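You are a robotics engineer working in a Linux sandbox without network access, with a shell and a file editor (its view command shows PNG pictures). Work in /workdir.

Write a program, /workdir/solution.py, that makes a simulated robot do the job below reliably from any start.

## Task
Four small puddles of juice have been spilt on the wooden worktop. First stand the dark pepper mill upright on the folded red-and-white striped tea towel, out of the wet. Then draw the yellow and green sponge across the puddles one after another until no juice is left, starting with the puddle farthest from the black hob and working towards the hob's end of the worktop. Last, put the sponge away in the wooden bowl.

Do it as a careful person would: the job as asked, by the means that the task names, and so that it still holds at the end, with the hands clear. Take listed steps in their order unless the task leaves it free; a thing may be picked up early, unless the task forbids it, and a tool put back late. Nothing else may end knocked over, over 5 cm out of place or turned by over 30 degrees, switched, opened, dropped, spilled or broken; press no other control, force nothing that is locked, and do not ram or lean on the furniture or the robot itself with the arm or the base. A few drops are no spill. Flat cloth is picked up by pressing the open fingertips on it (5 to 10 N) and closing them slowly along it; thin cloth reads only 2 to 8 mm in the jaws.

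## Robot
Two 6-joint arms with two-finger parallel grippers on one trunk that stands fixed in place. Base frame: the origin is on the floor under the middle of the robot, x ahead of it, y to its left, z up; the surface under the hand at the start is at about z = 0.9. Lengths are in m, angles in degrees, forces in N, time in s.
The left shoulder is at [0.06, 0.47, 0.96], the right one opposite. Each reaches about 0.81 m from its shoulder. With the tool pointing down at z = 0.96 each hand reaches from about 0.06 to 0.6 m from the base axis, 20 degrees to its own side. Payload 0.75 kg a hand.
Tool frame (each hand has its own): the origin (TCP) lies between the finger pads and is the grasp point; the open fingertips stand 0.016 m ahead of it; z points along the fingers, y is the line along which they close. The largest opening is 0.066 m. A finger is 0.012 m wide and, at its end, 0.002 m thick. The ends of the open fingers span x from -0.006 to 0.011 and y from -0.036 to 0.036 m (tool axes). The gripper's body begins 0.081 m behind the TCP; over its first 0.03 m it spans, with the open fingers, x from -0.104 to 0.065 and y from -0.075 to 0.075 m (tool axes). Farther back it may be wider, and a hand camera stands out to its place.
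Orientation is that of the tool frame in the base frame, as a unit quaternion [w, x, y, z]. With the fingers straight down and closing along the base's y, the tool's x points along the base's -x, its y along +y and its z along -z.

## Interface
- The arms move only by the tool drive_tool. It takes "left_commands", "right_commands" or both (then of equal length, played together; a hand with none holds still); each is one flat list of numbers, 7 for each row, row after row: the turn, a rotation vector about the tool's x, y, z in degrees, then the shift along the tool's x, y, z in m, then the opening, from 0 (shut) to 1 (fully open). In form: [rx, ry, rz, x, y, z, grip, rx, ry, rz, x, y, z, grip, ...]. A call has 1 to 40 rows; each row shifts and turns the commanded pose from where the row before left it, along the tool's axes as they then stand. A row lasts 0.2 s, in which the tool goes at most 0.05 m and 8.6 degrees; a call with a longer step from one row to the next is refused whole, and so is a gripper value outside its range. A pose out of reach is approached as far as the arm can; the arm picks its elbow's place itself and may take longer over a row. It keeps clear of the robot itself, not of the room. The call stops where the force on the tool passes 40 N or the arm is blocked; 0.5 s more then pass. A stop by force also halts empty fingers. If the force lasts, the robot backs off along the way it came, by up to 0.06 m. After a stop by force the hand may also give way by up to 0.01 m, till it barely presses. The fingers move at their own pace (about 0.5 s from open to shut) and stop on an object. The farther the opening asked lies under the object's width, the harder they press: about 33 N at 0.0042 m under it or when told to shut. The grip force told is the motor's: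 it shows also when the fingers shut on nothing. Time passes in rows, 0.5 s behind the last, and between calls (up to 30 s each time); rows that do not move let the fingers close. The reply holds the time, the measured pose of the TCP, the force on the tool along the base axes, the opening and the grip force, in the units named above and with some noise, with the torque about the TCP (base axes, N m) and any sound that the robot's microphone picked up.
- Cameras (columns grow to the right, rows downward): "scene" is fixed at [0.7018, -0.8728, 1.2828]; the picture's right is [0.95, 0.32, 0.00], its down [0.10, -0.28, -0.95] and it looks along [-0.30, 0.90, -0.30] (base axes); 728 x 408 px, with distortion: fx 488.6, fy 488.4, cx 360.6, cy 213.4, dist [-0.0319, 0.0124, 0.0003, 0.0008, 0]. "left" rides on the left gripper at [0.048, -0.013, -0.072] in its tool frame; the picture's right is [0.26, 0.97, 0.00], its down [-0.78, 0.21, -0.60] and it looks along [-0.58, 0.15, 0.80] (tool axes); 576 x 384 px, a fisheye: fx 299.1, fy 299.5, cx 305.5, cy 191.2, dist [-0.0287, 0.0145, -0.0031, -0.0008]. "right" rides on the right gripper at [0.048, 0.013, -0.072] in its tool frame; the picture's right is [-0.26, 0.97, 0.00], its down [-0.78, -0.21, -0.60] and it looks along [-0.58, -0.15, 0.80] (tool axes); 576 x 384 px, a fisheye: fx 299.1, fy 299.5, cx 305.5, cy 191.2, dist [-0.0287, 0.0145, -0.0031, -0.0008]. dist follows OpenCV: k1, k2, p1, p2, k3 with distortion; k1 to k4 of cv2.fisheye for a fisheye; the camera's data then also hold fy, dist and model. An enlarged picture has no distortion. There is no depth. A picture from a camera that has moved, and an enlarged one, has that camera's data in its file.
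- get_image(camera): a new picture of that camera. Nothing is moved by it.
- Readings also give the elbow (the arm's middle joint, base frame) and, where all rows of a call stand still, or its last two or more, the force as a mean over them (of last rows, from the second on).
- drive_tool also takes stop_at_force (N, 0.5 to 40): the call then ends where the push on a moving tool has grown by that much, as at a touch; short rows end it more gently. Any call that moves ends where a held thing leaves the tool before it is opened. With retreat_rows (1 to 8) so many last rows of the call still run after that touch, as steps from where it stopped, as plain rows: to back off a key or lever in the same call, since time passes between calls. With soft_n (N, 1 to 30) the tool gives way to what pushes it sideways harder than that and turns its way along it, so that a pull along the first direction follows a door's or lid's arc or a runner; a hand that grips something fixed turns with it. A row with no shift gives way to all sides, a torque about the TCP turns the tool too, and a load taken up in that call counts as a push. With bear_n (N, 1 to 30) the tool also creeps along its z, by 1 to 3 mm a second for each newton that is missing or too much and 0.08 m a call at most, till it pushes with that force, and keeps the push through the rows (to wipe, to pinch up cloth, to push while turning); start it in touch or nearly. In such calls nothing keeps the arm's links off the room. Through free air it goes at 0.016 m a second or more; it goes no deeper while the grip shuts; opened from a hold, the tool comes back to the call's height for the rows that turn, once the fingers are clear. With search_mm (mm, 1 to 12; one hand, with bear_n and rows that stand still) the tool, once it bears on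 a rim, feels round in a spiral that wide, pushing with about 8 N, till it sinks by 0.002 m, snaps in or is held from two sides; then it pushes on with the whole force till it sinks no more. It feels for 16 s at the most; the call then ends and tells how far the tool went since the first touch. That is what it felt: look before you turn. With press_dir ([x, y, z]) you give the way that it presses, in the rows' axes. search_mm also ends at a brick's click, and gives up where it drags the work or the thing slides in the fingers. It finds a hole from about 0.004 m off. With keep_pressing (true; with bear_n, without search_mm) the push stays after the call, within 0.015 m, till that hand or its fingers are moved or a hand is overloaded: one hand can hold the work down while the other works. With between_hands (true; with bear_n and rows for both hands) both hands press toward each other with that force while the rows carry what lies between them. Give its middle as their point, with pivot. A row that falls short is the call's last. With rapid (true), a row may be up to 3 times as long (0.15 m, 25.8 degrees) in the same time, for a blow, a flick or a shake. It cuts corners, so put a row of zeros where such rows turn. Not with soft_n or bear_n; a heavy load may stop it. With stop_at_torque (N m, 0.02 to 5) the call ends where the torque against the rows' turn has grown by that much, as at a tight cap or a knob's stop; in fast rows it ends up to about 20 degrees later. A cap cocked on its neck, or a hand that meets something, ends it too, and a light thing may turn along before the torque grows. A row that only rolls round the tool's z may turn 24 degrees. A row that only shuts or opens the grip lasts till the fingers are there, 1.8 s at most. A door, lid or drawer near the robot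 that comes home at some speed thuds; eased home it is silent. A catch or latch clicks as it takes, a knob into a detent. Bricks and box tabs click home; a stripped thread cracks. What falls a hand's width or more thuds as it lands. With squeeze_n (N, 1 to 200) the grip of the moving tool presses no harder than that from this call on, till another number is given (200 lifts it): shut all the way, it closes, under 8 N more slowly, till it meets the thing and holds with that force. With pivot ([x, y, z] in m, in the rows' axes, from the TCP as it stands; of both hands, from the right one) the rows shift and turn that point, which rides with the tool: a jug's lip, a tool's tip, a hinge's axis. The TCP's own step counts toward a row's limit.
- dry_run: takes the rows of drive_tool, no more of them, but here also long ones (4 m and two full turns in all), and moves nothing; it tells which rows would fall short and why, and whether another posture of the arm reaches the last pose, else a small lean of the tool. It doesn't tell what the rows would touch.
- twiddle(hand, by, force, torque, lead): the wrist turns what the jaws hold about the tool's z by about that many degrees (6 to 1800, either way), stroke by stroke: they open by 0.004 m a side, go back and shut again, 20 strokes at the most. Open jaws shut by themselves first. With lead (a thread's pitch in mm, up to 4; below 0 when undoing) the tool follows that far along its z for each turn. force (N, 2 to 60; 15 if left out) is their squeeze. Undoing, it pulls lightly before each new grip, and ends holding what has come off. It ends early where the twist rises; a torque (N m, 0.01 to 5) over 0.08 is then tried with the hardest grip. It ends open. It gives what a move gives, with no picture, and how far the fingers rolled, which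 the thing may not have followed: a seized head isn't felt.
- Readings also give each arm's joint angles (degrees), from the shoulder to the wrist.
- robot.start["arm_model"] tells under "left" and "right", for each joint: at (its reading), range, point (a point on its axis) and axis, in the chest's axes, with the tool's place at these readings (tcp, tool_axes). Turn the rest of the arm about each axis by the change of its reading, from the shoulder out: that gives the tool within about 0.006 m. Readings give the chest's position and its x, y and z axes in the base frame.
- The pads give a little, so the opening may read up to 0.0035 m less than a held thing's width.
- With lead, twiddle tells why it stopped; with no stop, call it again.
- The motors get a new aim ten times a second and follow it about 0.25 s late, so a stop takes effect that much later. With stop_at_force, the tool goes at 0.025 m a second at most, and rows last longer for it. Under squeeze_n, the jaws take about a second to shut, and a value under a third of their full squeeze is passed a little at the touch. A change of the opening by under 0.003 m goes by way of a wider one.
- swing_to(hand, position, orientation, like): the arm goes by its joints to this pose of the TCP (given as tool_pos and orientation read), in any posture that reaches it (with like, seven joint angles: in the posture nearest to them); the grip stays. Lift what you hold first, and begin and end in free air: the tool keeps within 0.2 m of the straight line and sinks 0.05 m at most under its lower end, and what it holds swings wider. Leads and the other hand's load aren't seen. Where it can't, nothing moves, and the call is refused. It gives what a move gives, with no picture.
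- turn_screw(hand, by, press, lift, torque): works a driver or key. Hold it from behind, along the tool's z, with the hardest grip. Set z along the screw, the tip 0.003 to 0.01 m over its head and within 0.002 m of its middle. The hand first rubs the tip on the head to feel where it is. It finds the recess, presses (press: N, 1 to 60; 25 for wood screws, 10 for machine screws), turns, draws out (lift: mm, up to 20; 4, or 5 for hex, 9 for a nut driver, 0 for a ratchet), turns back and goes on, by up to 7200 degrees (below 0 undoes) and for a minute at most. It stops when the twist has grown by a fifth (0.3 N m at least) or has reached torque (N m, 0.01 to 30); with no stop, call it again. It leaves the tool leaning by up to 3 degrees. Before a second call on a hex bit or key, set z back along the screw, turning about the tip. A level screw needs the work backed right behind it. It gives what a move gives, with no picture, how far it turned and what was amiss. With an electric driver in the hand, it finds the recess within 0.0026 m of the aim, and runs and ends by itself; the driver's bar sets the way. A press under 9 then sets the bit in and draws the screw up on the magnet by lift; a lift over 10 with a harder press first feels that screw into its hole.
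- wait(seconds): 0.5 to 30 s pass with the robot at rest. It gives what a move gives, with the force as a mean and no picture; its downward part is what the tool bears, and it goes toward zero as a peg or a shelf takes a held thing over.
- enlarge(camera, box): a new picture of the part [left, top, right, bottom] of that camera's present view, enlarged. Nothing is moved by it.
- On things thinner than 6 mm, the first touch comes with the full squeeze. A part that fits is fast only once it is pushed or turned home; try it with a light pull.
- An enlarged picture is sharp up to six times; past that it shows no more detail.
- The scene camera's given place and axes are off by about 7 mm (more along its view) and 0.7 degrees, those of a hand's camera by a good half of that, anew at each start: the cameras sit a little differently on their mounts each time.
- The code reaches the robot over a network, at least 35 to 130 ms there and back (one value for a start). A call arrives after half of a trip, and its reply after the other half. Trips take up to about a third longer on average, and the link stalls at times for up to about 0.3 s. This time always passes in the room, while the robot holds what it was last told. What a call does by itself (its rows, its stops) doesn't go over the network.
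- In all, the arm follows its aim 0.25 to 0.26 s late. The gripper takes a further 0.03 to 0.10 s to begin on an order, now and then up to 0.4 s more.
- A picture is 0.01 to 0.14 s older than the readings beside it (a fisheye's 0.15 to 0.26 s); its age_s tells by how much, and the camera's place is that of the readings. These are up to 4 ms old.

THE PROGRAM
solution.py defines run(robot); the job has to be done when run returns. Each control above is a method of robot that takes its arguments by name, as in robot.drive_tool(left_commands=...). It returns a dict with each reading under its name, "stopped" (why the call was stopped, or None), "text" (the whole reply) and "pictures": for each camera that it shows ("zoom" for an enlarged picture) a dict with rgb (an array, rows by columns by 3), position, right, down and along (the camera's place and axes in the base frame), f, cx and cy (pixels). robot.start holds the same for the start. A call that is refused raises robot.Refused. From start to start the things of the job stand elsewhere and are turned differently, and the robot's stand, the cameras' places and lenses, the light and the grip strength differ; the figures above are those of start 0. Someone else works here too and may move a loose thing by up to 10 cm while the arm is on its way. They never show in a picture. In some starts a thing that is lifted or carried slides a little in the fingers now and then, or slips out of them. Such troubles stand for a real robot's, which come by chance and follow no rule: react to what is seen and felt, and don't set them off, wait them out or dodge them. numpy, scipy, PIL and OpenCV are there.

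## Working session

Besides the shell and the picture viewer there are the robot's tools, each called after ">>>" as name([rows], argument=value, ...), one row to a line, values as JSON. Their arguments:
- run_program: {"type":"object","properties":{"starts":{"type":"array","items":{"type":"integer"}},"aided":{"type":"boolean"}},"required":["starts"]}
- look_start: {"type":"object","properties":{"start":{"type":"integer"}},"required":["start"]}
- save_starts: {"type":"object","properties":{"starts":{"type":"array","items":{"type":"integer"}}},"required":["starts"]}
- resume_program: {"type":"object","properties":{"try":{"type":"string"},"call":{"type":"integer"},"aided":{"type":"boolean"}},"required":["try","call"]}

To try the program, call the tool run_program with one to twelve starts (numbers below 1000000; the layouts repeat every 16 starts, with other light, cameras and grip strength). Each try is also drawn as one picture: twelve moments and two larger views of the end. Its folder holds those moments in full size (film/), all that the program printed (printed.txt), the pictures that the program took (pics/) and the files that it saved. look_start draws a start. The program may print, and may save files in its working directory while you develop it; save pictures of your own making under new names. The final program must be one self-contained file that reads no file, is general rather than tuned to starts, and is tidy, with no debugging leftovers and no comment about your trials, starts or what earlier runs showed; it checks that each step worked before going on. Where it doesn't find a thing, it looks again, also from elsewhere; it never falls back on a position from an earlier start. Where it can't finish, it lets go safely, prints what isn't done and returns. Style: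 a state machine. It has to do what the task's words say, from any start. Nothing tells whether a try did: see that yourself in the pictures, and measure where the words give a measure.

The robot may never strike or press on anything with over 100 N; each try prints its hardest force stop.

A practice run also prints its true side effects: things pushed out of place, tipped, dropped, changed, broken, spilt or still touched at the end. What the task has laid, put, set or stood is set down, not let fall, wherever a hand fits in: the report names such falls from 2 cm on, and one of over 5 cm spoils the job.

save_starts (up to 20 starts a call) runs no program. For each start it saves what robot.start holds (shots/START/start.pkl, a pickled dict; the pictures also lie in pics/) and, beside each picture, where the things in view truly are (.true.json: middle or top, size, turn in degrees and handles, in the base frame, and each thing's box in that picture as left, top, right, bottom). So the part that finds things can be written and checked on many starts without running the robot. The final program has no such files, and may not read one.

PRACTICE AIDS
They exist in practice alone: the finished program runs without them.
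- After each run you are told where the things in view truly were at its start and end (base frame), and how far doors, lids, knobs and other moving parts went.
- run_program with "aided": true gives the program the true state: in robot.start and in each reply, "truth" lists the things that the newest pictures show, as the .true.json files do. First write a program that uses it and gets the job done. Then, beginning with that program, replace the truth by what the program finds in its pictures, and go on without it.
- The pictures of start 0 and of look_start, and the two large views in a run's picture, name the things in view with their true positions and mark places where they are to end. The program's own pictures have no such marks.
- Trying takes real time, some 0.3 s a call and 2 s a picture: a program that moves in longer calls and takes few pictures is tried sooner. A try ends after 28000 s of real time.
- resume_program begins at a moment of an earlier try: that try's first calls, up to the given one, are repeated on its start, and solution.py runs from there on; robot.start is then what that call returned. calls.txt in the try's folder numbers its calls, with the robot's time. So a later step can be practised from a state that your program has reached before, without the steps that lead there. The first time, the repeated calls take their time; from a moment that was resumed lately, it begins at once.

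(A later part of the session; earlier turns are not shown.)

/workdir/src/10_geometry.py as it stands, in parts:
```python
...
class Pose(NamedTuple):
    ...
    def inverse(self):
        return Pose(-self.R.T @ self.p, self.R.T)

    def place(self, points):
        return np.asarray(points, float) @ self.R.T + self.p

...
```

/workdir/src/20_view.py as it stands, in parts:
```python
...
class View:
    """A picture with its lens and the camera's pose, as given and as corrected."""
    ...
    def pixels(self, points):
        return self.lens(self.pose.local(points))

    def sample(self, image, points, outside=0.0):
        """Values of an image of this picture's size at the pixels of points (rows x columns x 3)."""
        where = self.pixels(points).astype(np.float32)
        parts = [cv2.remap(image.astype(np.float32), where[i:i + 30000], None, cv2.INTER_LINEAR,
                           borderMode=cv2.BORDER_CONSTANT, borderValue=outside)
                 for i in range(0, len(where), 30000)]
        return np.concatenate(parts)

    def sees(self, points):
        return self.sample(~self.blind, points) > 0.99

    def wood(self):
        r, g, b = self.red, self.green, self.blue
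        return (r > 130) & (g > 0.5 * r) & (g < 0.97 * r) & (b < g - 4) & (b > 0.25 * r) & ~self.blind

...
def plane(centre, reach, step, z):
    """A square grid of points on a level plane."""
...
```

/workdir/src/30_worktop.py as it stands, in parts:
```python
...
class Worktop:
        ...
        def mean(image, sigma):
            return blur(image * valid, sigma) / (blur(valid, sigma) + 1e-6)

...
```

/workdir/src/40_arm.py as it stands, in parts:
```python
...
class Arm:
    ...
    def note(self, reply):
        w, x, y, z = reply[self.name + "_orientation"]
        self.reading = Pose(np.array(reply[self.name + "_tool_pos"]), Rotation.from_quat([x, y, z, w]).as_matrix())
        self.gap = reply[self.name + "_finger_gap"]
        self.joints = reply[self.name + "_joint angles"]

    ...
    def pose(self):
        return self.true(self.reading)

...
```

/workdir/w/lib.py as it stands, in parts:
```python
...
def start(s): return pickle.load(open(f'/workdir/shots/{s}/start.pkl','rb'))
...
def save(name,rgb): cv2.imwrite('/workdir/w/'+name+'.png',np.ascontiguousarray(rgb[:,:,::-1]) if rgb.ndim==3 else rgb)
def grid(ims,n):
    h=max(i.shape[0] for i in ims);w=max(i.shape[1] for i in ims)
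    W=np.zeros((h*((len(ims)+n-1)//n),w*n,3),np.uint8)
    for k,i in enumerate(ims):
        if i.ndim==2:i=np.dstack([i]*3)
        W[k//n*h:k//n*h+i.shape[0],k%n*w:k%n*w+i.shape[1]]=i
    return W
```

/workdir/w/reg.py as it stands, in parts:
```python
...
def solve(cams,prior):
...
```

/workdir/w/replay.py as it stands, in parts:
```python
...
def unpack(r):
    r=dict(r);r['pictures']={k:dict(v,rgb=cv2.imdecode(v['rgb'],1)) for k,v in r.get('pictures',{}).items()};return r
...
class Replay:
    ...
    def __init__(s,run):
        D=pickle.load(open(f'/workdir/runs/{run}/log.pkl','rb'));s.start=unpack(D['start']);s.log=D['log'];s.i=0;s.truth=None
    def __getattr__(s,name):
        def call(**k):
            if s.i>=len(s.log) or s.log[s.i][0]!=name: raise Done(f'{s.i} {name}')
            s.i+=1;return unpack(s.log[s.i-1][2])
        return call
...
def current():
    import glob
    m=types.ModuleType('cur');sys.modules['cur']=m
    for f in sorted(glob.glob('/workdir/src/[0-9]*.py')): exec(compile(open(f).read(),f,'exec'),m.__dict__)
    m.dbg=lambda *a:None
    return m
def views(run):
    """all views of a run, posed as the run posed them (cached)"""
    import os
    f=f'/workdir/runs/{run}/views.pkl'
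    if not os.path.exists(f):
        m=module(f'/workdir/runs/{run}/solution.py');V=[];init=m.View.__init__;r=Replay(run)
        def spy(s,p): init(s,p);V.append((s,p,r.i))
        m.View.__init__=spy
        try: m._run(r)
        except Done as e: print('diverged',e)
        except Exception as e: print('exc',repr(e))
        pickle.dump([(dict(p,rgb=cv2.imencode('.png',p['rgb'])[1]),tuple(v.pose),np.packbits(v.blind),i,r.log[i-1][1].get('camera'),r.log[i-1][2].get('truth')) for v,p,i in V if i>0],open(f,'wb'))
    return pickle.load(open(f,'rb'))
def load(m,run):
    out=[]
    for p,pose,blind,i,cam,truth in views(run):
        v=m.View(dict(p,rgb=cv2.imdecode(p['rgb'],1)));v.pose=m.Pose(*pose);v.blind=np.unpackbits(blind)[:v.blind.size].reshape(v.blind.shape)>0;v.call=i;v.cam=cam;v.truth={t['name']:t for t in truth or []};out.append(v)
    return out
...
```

View /workdir/w/a.png

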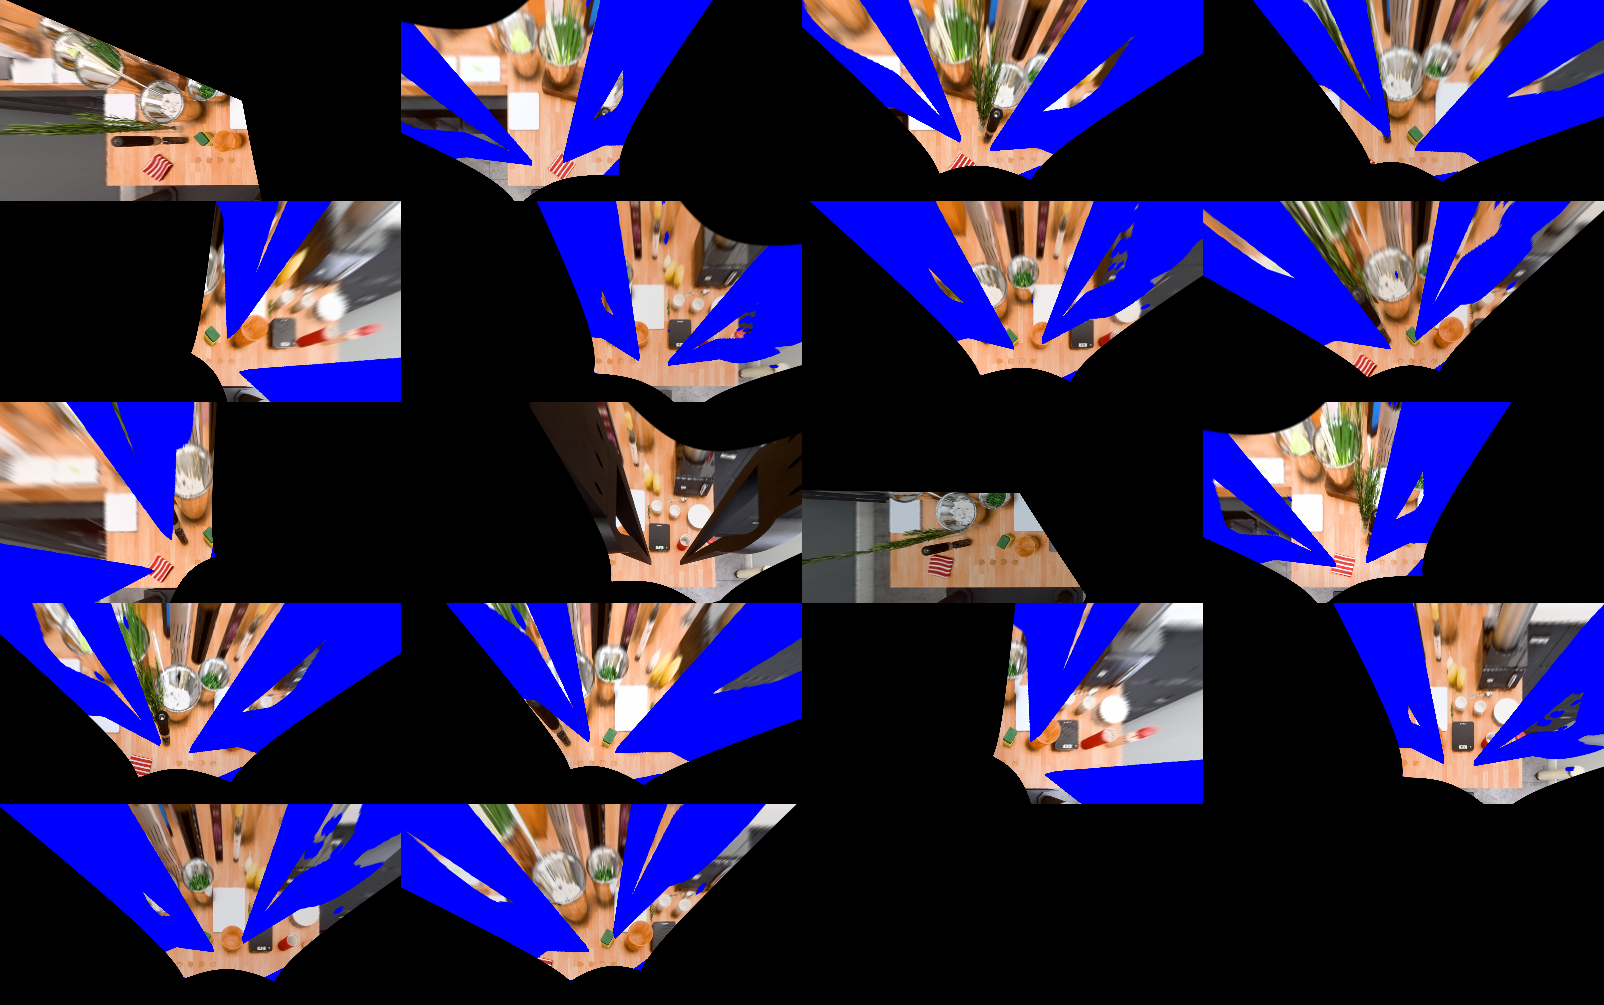

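View /workdir/w/b.png

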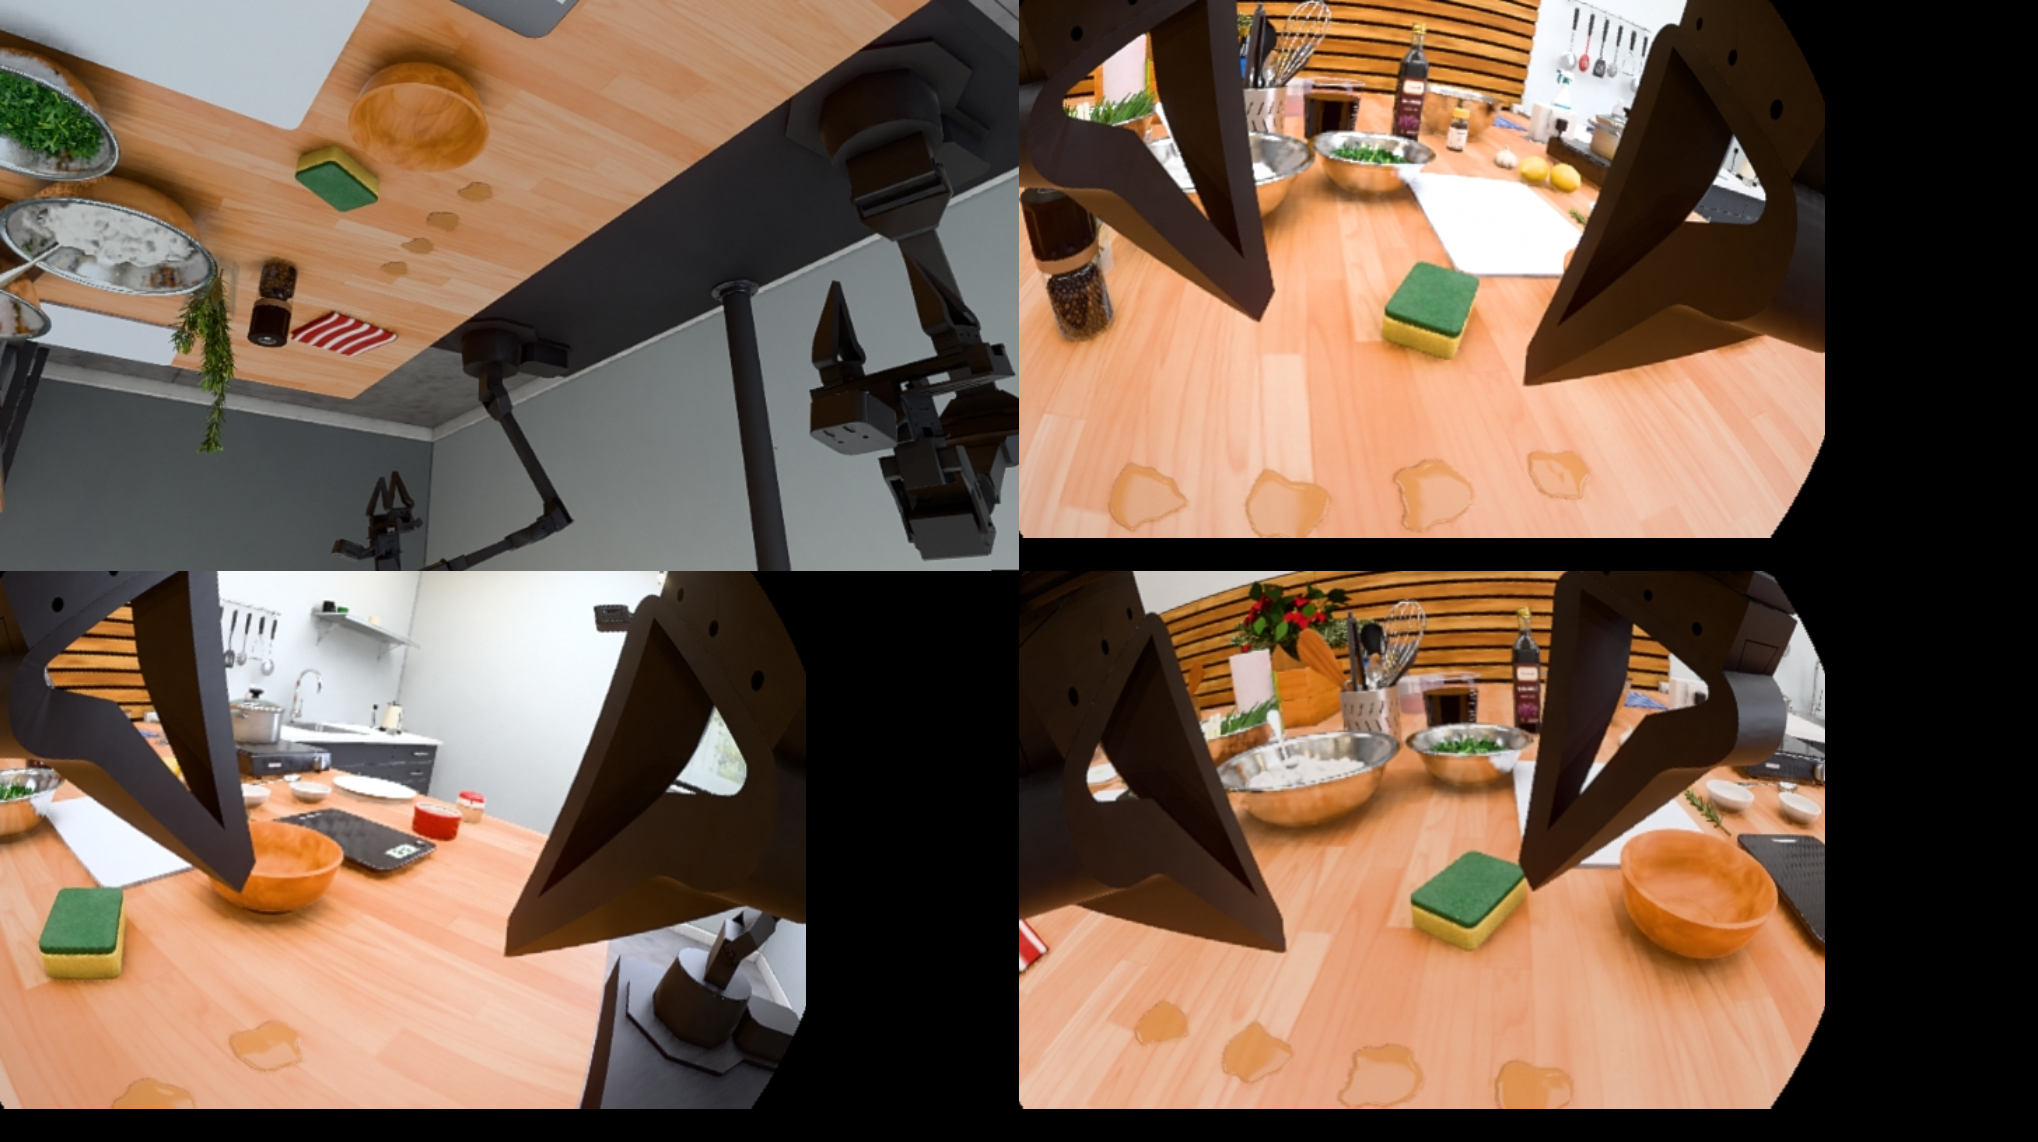

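```bash
cd /workdir/w && python3 - <<'E'
s=open('replay.py').read()
s=s.replace("s.i+=1;return unpack(s.log[s.i-1][2])","s.i+=1;r=unpack(s.log[s.i-1][2])\n            if r.get('truth'): s.truth={t['name']:t for t in r['truth']}\n            return r")
s=s.replace("        m.View.__init__=spy\n","        m.View.__init__=spy;m._LOG=r.log\n")
s=s.replace("for v,p,i in V if i>0]","for v,p,i in V if i>0 and r.log[i-1][0] in('get_image','enlarge')]")
open('replay.py','w').write(s)
E
rm ../runs/00[89]*/views.pkl; python3 replay.py 008_start14 009_start4 009_start12
cat > t.py <<'E'
from lib import *
import replay
m=replay.current();ims=[];np.set_printoptions(precision=3,suppress=True)
for run in ('007_start0','007_start1','007_start6','008_start14','009_start4','009_start12'):
    V=replay.load(m,run);T={}
    for v in V[:9]:T.update(v.truth)
    c=np.array(T['pepper mill']['centre'])+[-0.16,-0.225,0]
    G=m.plane(c,(0.07,0.2),0.0015,0.901)
    for i in (0,2,3,4,6,7,8):
        v=V[i];ok=v.sees(G);L=v.sample(np.dstack(v.tones),G)
        ok&=v.sample(v.wood(),G)>0.5
        if ok.sum()<2000: continue
        med=np.median(L[ok],0);L=np.where(ok[...,None],L-med,0)
        U=np.clip(L*200+128,0,255).astype(np.uint8);D=L-(cv2.medianBlur(U,61)-128.)/200
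        d=np.min([np.linalg.norm(G[...,:2]-c[:2]-[0,k],axis=-1) for k in(-.135,-.045,.045,.135)],0)
        W=D[ok&(d>0.035)];W=W[np.abs(W).max(1)<0.25];P=D[ok&(d<0.016)];P=P[P[:,2]<np.percentile(P[:,2],40)]
        w,e=np.linalg.eigh(np.cov(W.T))
        print(run,i,'juice',P.mean(0),'wood axis',e[:,2]/e[1,2],np.sqrt(w),'lda',(lambda a:a/abs(a[2]))(np.linalg.solve(np.cov(W.T)+1e-4*np.eye(3),P.mean(0))))
        f=(1.4*D[...,1]-D[...,2]-0.4*D[...,0])*ok
        ims.append(np.clip(f*600+50,0,255).astype(np.uint8).T.copy())
save('a',grid(ims,14))
E
python3 t.py
```

```text
exc KeyError('right_grasp_force')
007_start0 0 juice [-0.138 -0.17  -0.328] wood axis [0.419 1.    1.857] [0.005 0.018 0.073] lda [-2.349  1.444 -1.   ]
007_start0 2 juice [-0.055 -0.142 -0.429] wood axis [0.108 1.    1.762] [0.004 0.005 0.063] lda [-0.615  1.327 -1.   ]
007_start0 3 juice [-0.054 -0.148 -0.468] wood axis [0.089 1.    1.746] [0.004 0.005 0.07 ] lda [-0.552  1.389 -1.   ]
007_start0 4 juice [-0.037 -0.113 -0.408] wood axis [0.133 1.    1.761] [0.005 0.006 0.062] lda [-0.244  1.362 -1.   ]
007_start0 6 juice [-0.054 -0.141 -0.428] wood axis [0.098 1.    1.802] [0.005 0.005 0.07 ] lda [-0.641  1.402 -1.   ]
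007_start0 7 juice [-0.046 -0.132 -0.44 ] wood axis [0.127 1.    1.865] [0.005 0.006 0.071] lda [-0.441  1.446 -1.   ]
007_start0 8 juice [-0.047 -0.143 -0.458] wood axis [0.15  1.    1.847] [0.005 0.005 0.077] lda [-0.282  1.481 -1.   ]
007_start1 0 juice [-0.042 -0.142 -0.333] wood axis [0.132 1.    1.495] [0.003 0.004 0.03 ] lda [-0.301  0.499 -1.   ]
007_start1 2 juice [-0.041 -0.099 -0.303] wood axis [0.062 1.    1.797] [0.004 0.005 0.057] lda [-0.935  1.255 -1.   ]
007_start1 3 juice [-0.051 -0.133 -0.436] wood axis [0.094 1.    1.811] [0.003 0.006 0.059] lda [-0.755  1.287 -1.   ]
007_start1 4 juice [-0.049 -0.125 -0.443] wood axis [0.106 1.    1.828] [0.003 0.005 0.052] lda [-0.51  1.26 -1.  ]
007_start1 6 juice [-0.061 -0.169 -0.527] wood axis [0.029 1.    1.782] [0.003 0.006 0.062] lda [-0.968  1.286 -1.   ]
007_start1 7 juice [-0.078 -0.163 -0.518] wood axis [0.103 1.    1.881] [0.004 0.007 0.075] lda [-1.264  1.51  -1.   ]
007_start1 8 juice [-0.054 -0.166 -0.524] wood axis [0.127 1.    1.838] [0.004 0.005 0.095] lda [-0.533  1.621 -1.   ]
007_start6 0 juice [-0.149 -0.2   -0.46 ] wood axis [0.414 1.    1.808] [0.004 0.016 0.07 ] lda [-1.134  1.44  -1.   ]
007_start6 2 juice [-0.005 -0.097 -0.252] wood axis [0.024 1.    1.874] [0.002 0.006 0.062] lda [-0.127  1.044 -1.   ]
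007_start6 3 juice [-0.003 -0.114 -0.34 ] wood axis [0.005 1.    1.862] [0.003 0.006 0.069] lda [-0.082  1.287 -1.   ]
007_start6 4 juice [ 0.001 -0.119 -0.425] wood axis [0.035 1.    1.864] [0.002 0.005 0.06 ] lda [ 0.139  1.311 -1.   ]
007_start6 6 juice [-0.003 -0.138 -0.382] wood axis [0.035 1.    1.775] [0.003 0.006 0.065] lda [ 0.068  1.199 -1.   ]
007_start6 7 juice [-0.008 -0.134 -0.42 ] wood axis [0.016 1.    1.879] [0.003 0.007 0.075] lda [-0.156  1.371 -1.   ]
007_start6 8 juice [ 0.    -0.139 -0.455] wood axis [0.024 1.    1.929] [0.003 0.007 0.089] lda [ 0.139  1.524 -1.   ]
008_start14 0 juice [-0.07  -0.137 -0.371] wood axis [0.252 1.    1.854] [0.005 0.009 0.061] lda [-0.722  1.261 -1.   ]
008_start14 2 juice [-0.046 -0.124 -0.35 ] wood axis [0.09  1.    1.678] [0.003 0.004 0.056] lda [-0.693  1.195 -1.   ]
008_start14 3 juice [-0.042 -0.13  -0.449] wood axis [0.105 1.    1.774] [0.003 0.006 0.059] lda [-0.382  1.302 -1.   ]
008_start14 4 juice [-0.031 -0.098 -0.356] wood axis [0.095 1.    1.869] [0.003 0.006 0.055] lda [-0.471  1.264 -1.   ]
008_start14 6 juice [-0.046 -0.157 -0.523] wood axis [0.113 1.    1.709] [0.004 0.005 0.06 ] lda [-0.245  1.294 -1.   ]
008_start14 7 juice [-0.055 -0.128 -0.364] wood axis [0.16 1.   1.79] [0.005 0.008 0.072] lda [-0.876  1.399 -1.   ]
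008_start14 8 juice [-0.043 -0.142 -0.429] wood axis [0.085 1.    1.758] [0.004 0.005 0.074] lda [-0.552  1.43  -1.   ]
009_start4 0 juice [-0.115 -0.181 -0.476] wood axis [0.296 1.    1.96 ] [0.005 0.011 0.068] lda [-1.219  1.433 -1.   ]
009_start4 2 juice [-0.046 -0.146 -0.412] wood axis [0.083 1.    1.68 ] [0.005 0.006 0.06 ] lda [-0.576  1.2   -1.   ]
009_start4 3 juice [-0.047 -0.116 -0.307] wood axis [0.114 1.    1.763] [0.006 0.012 0.062] lda [-0.967  1.18  -1.   ]
009_start4 4 juice [-0.039 -0.138 -0.438] wood axis [0.279 1.    1.62 ] [0.006 0.017 0.063] lda [-0.271  1.233 -1.   ]
009_start4 6 juice [-0.046 -0.133 -0.448] wood axis [0.12  1.    1.761] [0.004 0.005 0.058] lda [-0.324  1.301 -1.   ]
009_start4 7 juice [-0.04  -0.145 -0.471] wood axis [0.113 1.    1.769] [0.004 0.005 0.066] lda [-0.254  1.357 -1.   ]
009_start4 8 juice [-0.036 -0.139 -0.444] wood axis [0.08  1.    1.773] [0.004 0.006 0.069] lda [-0.402  1.372 -1.   ]
009_start12 0 juice [-0.158 -0.212 -0.495] wood axis [0.303 1.    2.083] [0.005 0.014 0.075] lda [-2.625  1.608 -1.   ]
009_start12 2 juice [ 0.001 -0.129 -0.41 ] wood axis [0.003 1.    1.638] [0.003 0.004 0.061] lda [ 0.01   1.254 -1.   ]
009_start12 3 juice [ 0.001 -0.132 -0.442] wood axis [0.013 1.    1.739] [0.003 0.004 0.058] lda [ 0.043  1.272 -1.   ]
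009_start12 4 juice [-0.02  -0.131 -0.431] wood axis [0.012 1.    1.768] [0.003 0.004 0.066] lda [-0.338  1.374 -1.   ]
009_start12 6 juice [-0.017 -0.141 -0.433] wood axis [0.023 1.    1.739] [0.002 0.004 0.053] lda [-0.241  1.162 -1.   ]
009_start12 7 juice [-0.055 -0.144 -0.438] wood axis [0.098 1.    1.809] [0.004 0.005 0.068] lda [-0.745  1.384 -1.   ]
009_start12 8 juice [-0.038 -0.134 -0.458] wood axis [0.096 1.    1.857] [0.003 0.005 0.08 ] lda [-0.399  1.537 -1.   ]
```

View /workdir/w/a.png

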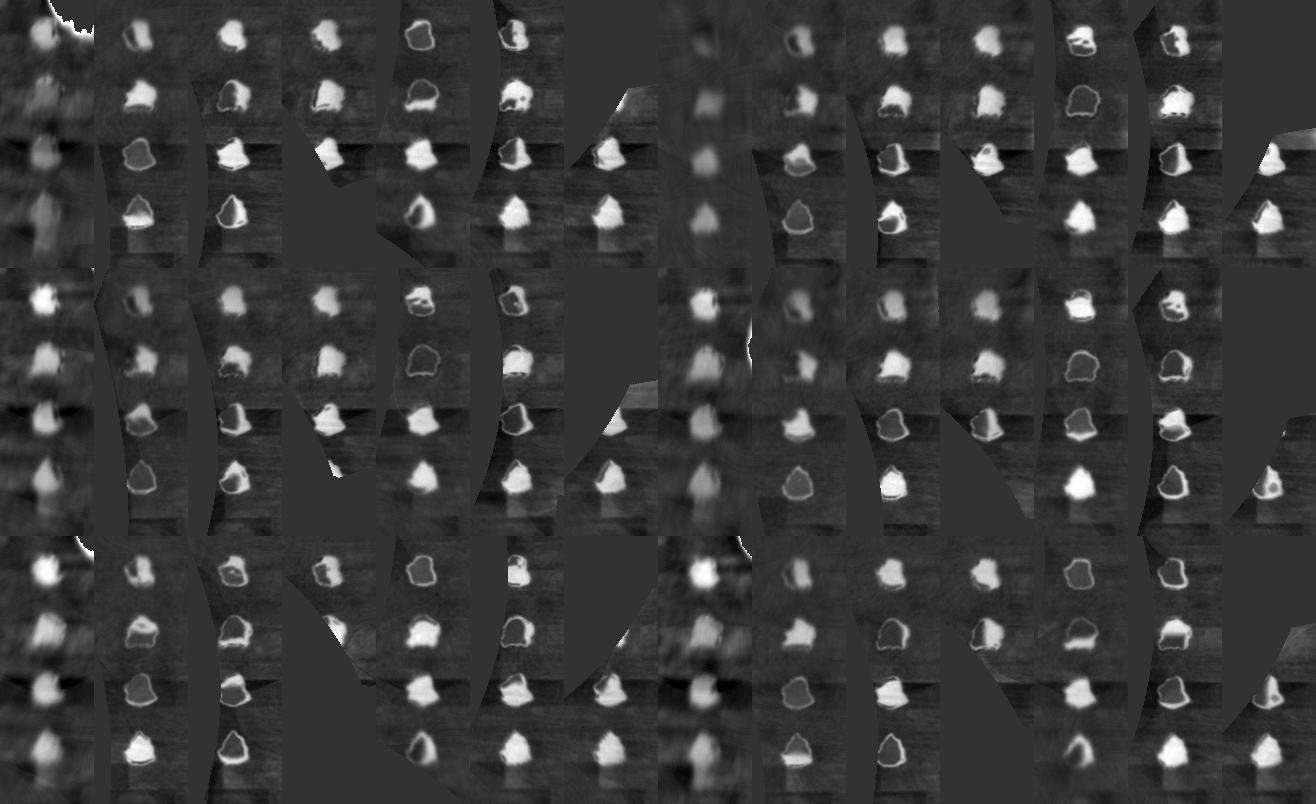

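```bash
cd /workdir/w && cat > t.py <<'E'
from lib import *
import replay
m=replay.current();ims=[]
H=[]
for y in(-1,1):
    H+=[(0.011,y*0.036,0.016),(0.02,y*0.06,-0.04),(0.025,y*0.07,-0.081),(-0.025,y*0.07,-0.081),(0.025,y*0.07,-0.111),(0.065,y*0.02,-0.075),(0.065,y*0.02,-0.095),(-0.13,y*0.025,-0.09),(0.03,y*0.03,-0.15),(0.025,y*0.025,-0.2)]
for run,calls in (('008_start14',(31,55,67,95)),('009_start4',(30,33))):
    V=replay.load(m,run);D=pickle.load(open(f'/workdir/runs/{run}/log.pkl','rb'))['log']
    for c in calls:
        z=[v for v in V if v.call==c][0];h=[v for v in V if v.call==c-1][0]
        z.pose=V[0].pose@V[0].given.inverse()@z.given
        r=[x[2] for x in D[:c] if 't' in x[2]][-1];w,x,y,zz=r[h.cam+'_orientation']
        rd=m.Pose(np.array(r[h.cam+'_tool_pos']),Rot.from_quat([x,y,zz,w]).as_matrix())
        tool=h.pose@(rd.inverse()@h.given).inverse()
        im=z.rgb.copy();im=(255*(im/255.)**0.5).astype(np.uint8)
        for k,q in enumerate(z.pixels(tool.place(H))): cv2.circle(im,tuple(q.astype(int).tolist()),4,(0,255,255) if k<10 else (255,0,255),-1);cv2.putText(im,str(k%10),tuple(q.astype(int).tolist()),0,0.6,(255,255,0),1)
        ims.append(cv2.resize(im,(600,400)))
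save('a',grid(ims,3))
E
python3 t.py
```

```text
Traceback (most recent call last):
  File "/workdir/w/t.py", line 10, in <module>
    z=[v for v in V if v.call==c][0];h=[v for v in V if v.call==c-1][0]
      ~~~~~~~~~~~~~~~~~~~~~~~~~~~^^^
IndexError: list index out of range
```

View /workdir/w/a.png

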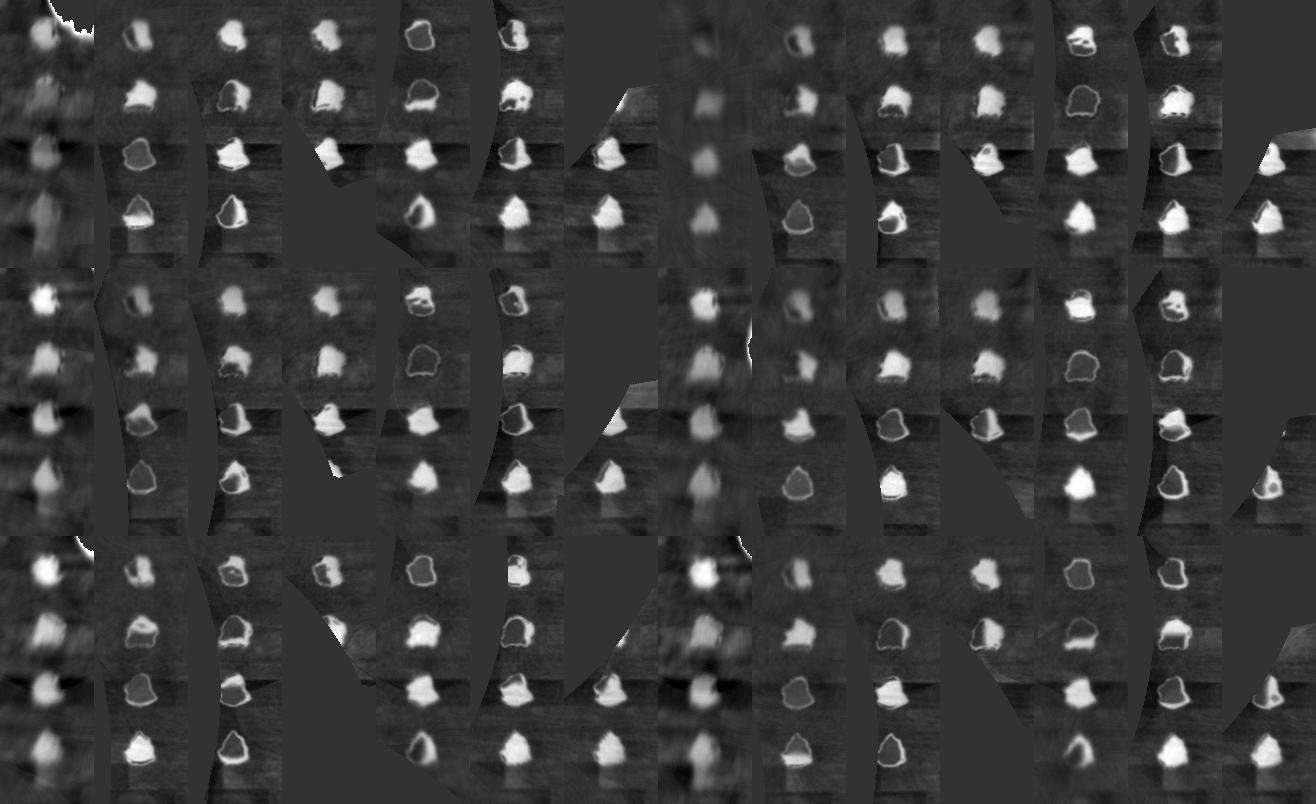

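```bash
cd /workdir/w && sed -i "s/z=\[v for v in V if v.call==c\]\[0\];/z=m.View(replay.unpack(D[c-1][2])['pictures']['zoom']);/; s/(31,55,67,95)/(31,42,39,55)/" t.py && python3 t.py
```

```text
(no output)
```

View /workdir/w/a.png

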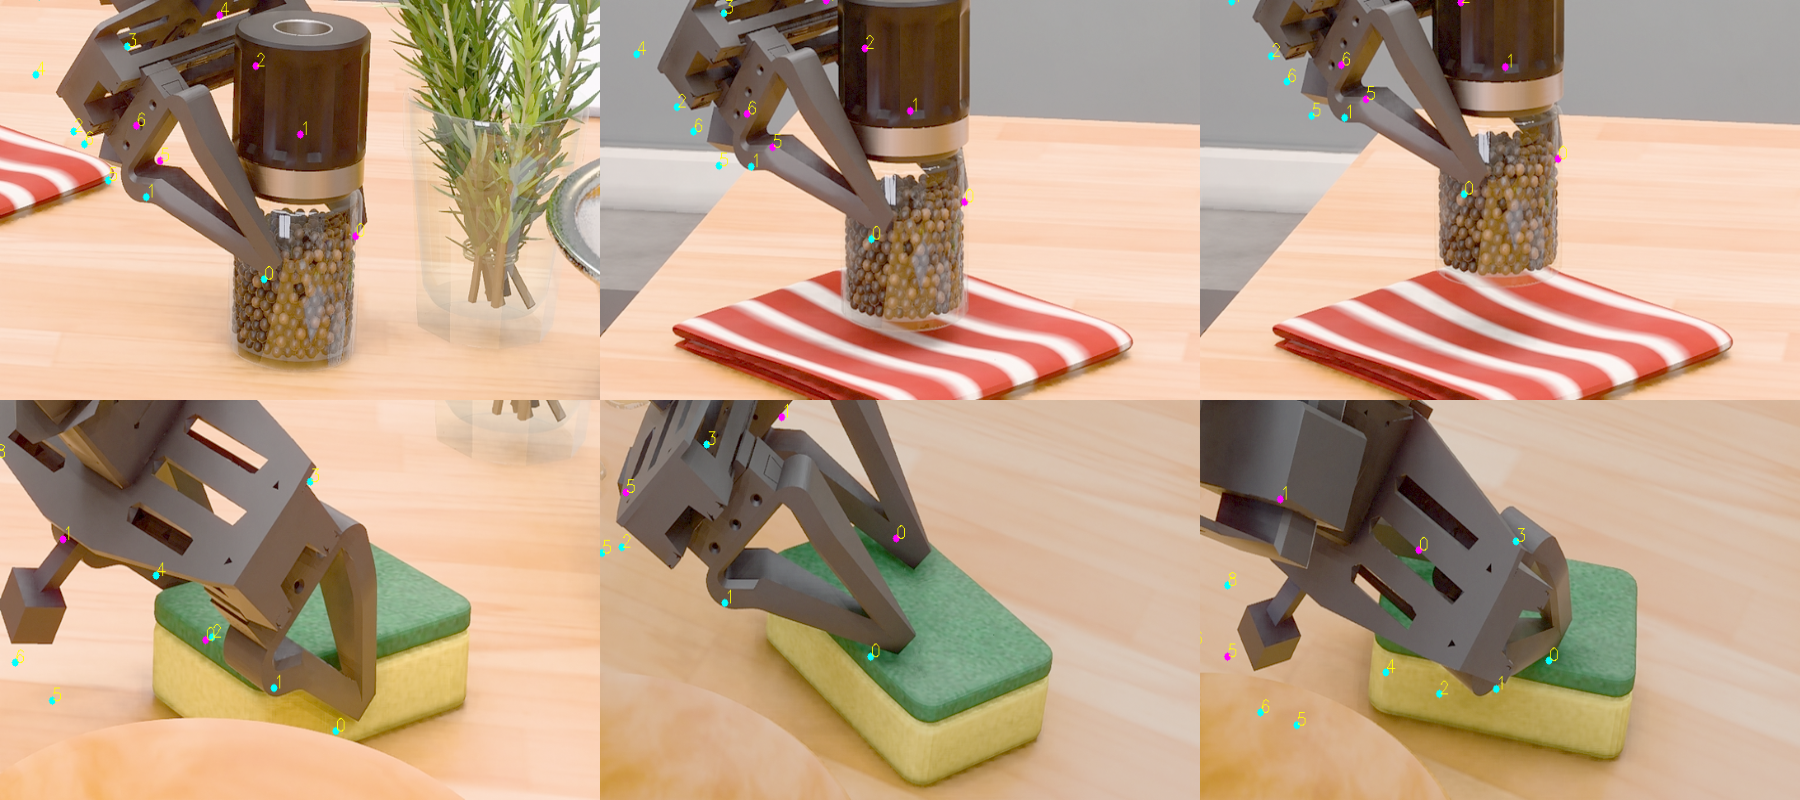

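```bash
cd /workdir/w && cat > t.py <<'E'
from lib import *
import replay
m=replay.current();ims=[]
print(start(0)['arm_model']['left']['range'])
for run in ('007_start0','007_start1','007_start6','008_start14','009_start4','009_start12'):
    V=replay.load(m,run);T={}
    for v in V[:9]:T.update(v.truth)
    c=np.array(T['wooden bowl']['centre'])
    for i in (0,4,6):
        v=V[i];u=v.pixels(c);R=0.11/np.linalg.norm(c-v.pose.p)*v.focal[0]
        M=np.array([[1,0,R-u[0]],[0,1,R-u[1]]],float)*90/R
        r,g,b=v.tones
        for im in (v.rgb,np.clip((r-b)*200+50,0,255),np.clip((1.8*g-b-0.8*r)*400+50,0,255)):
            ims.append(cv2.warpAffine(im.astype(np.uint8),M,(180,180)))
save('a',grid(ims,9))
E
python3 t.py
```

```text
[[-175.0, 175.0], [-104.0, 70.0], [0.0, 0.0], [2.0, 178.0], [-175.0, 175.0], [-105.0, 126.0], [-175.0, 175.0]]
```

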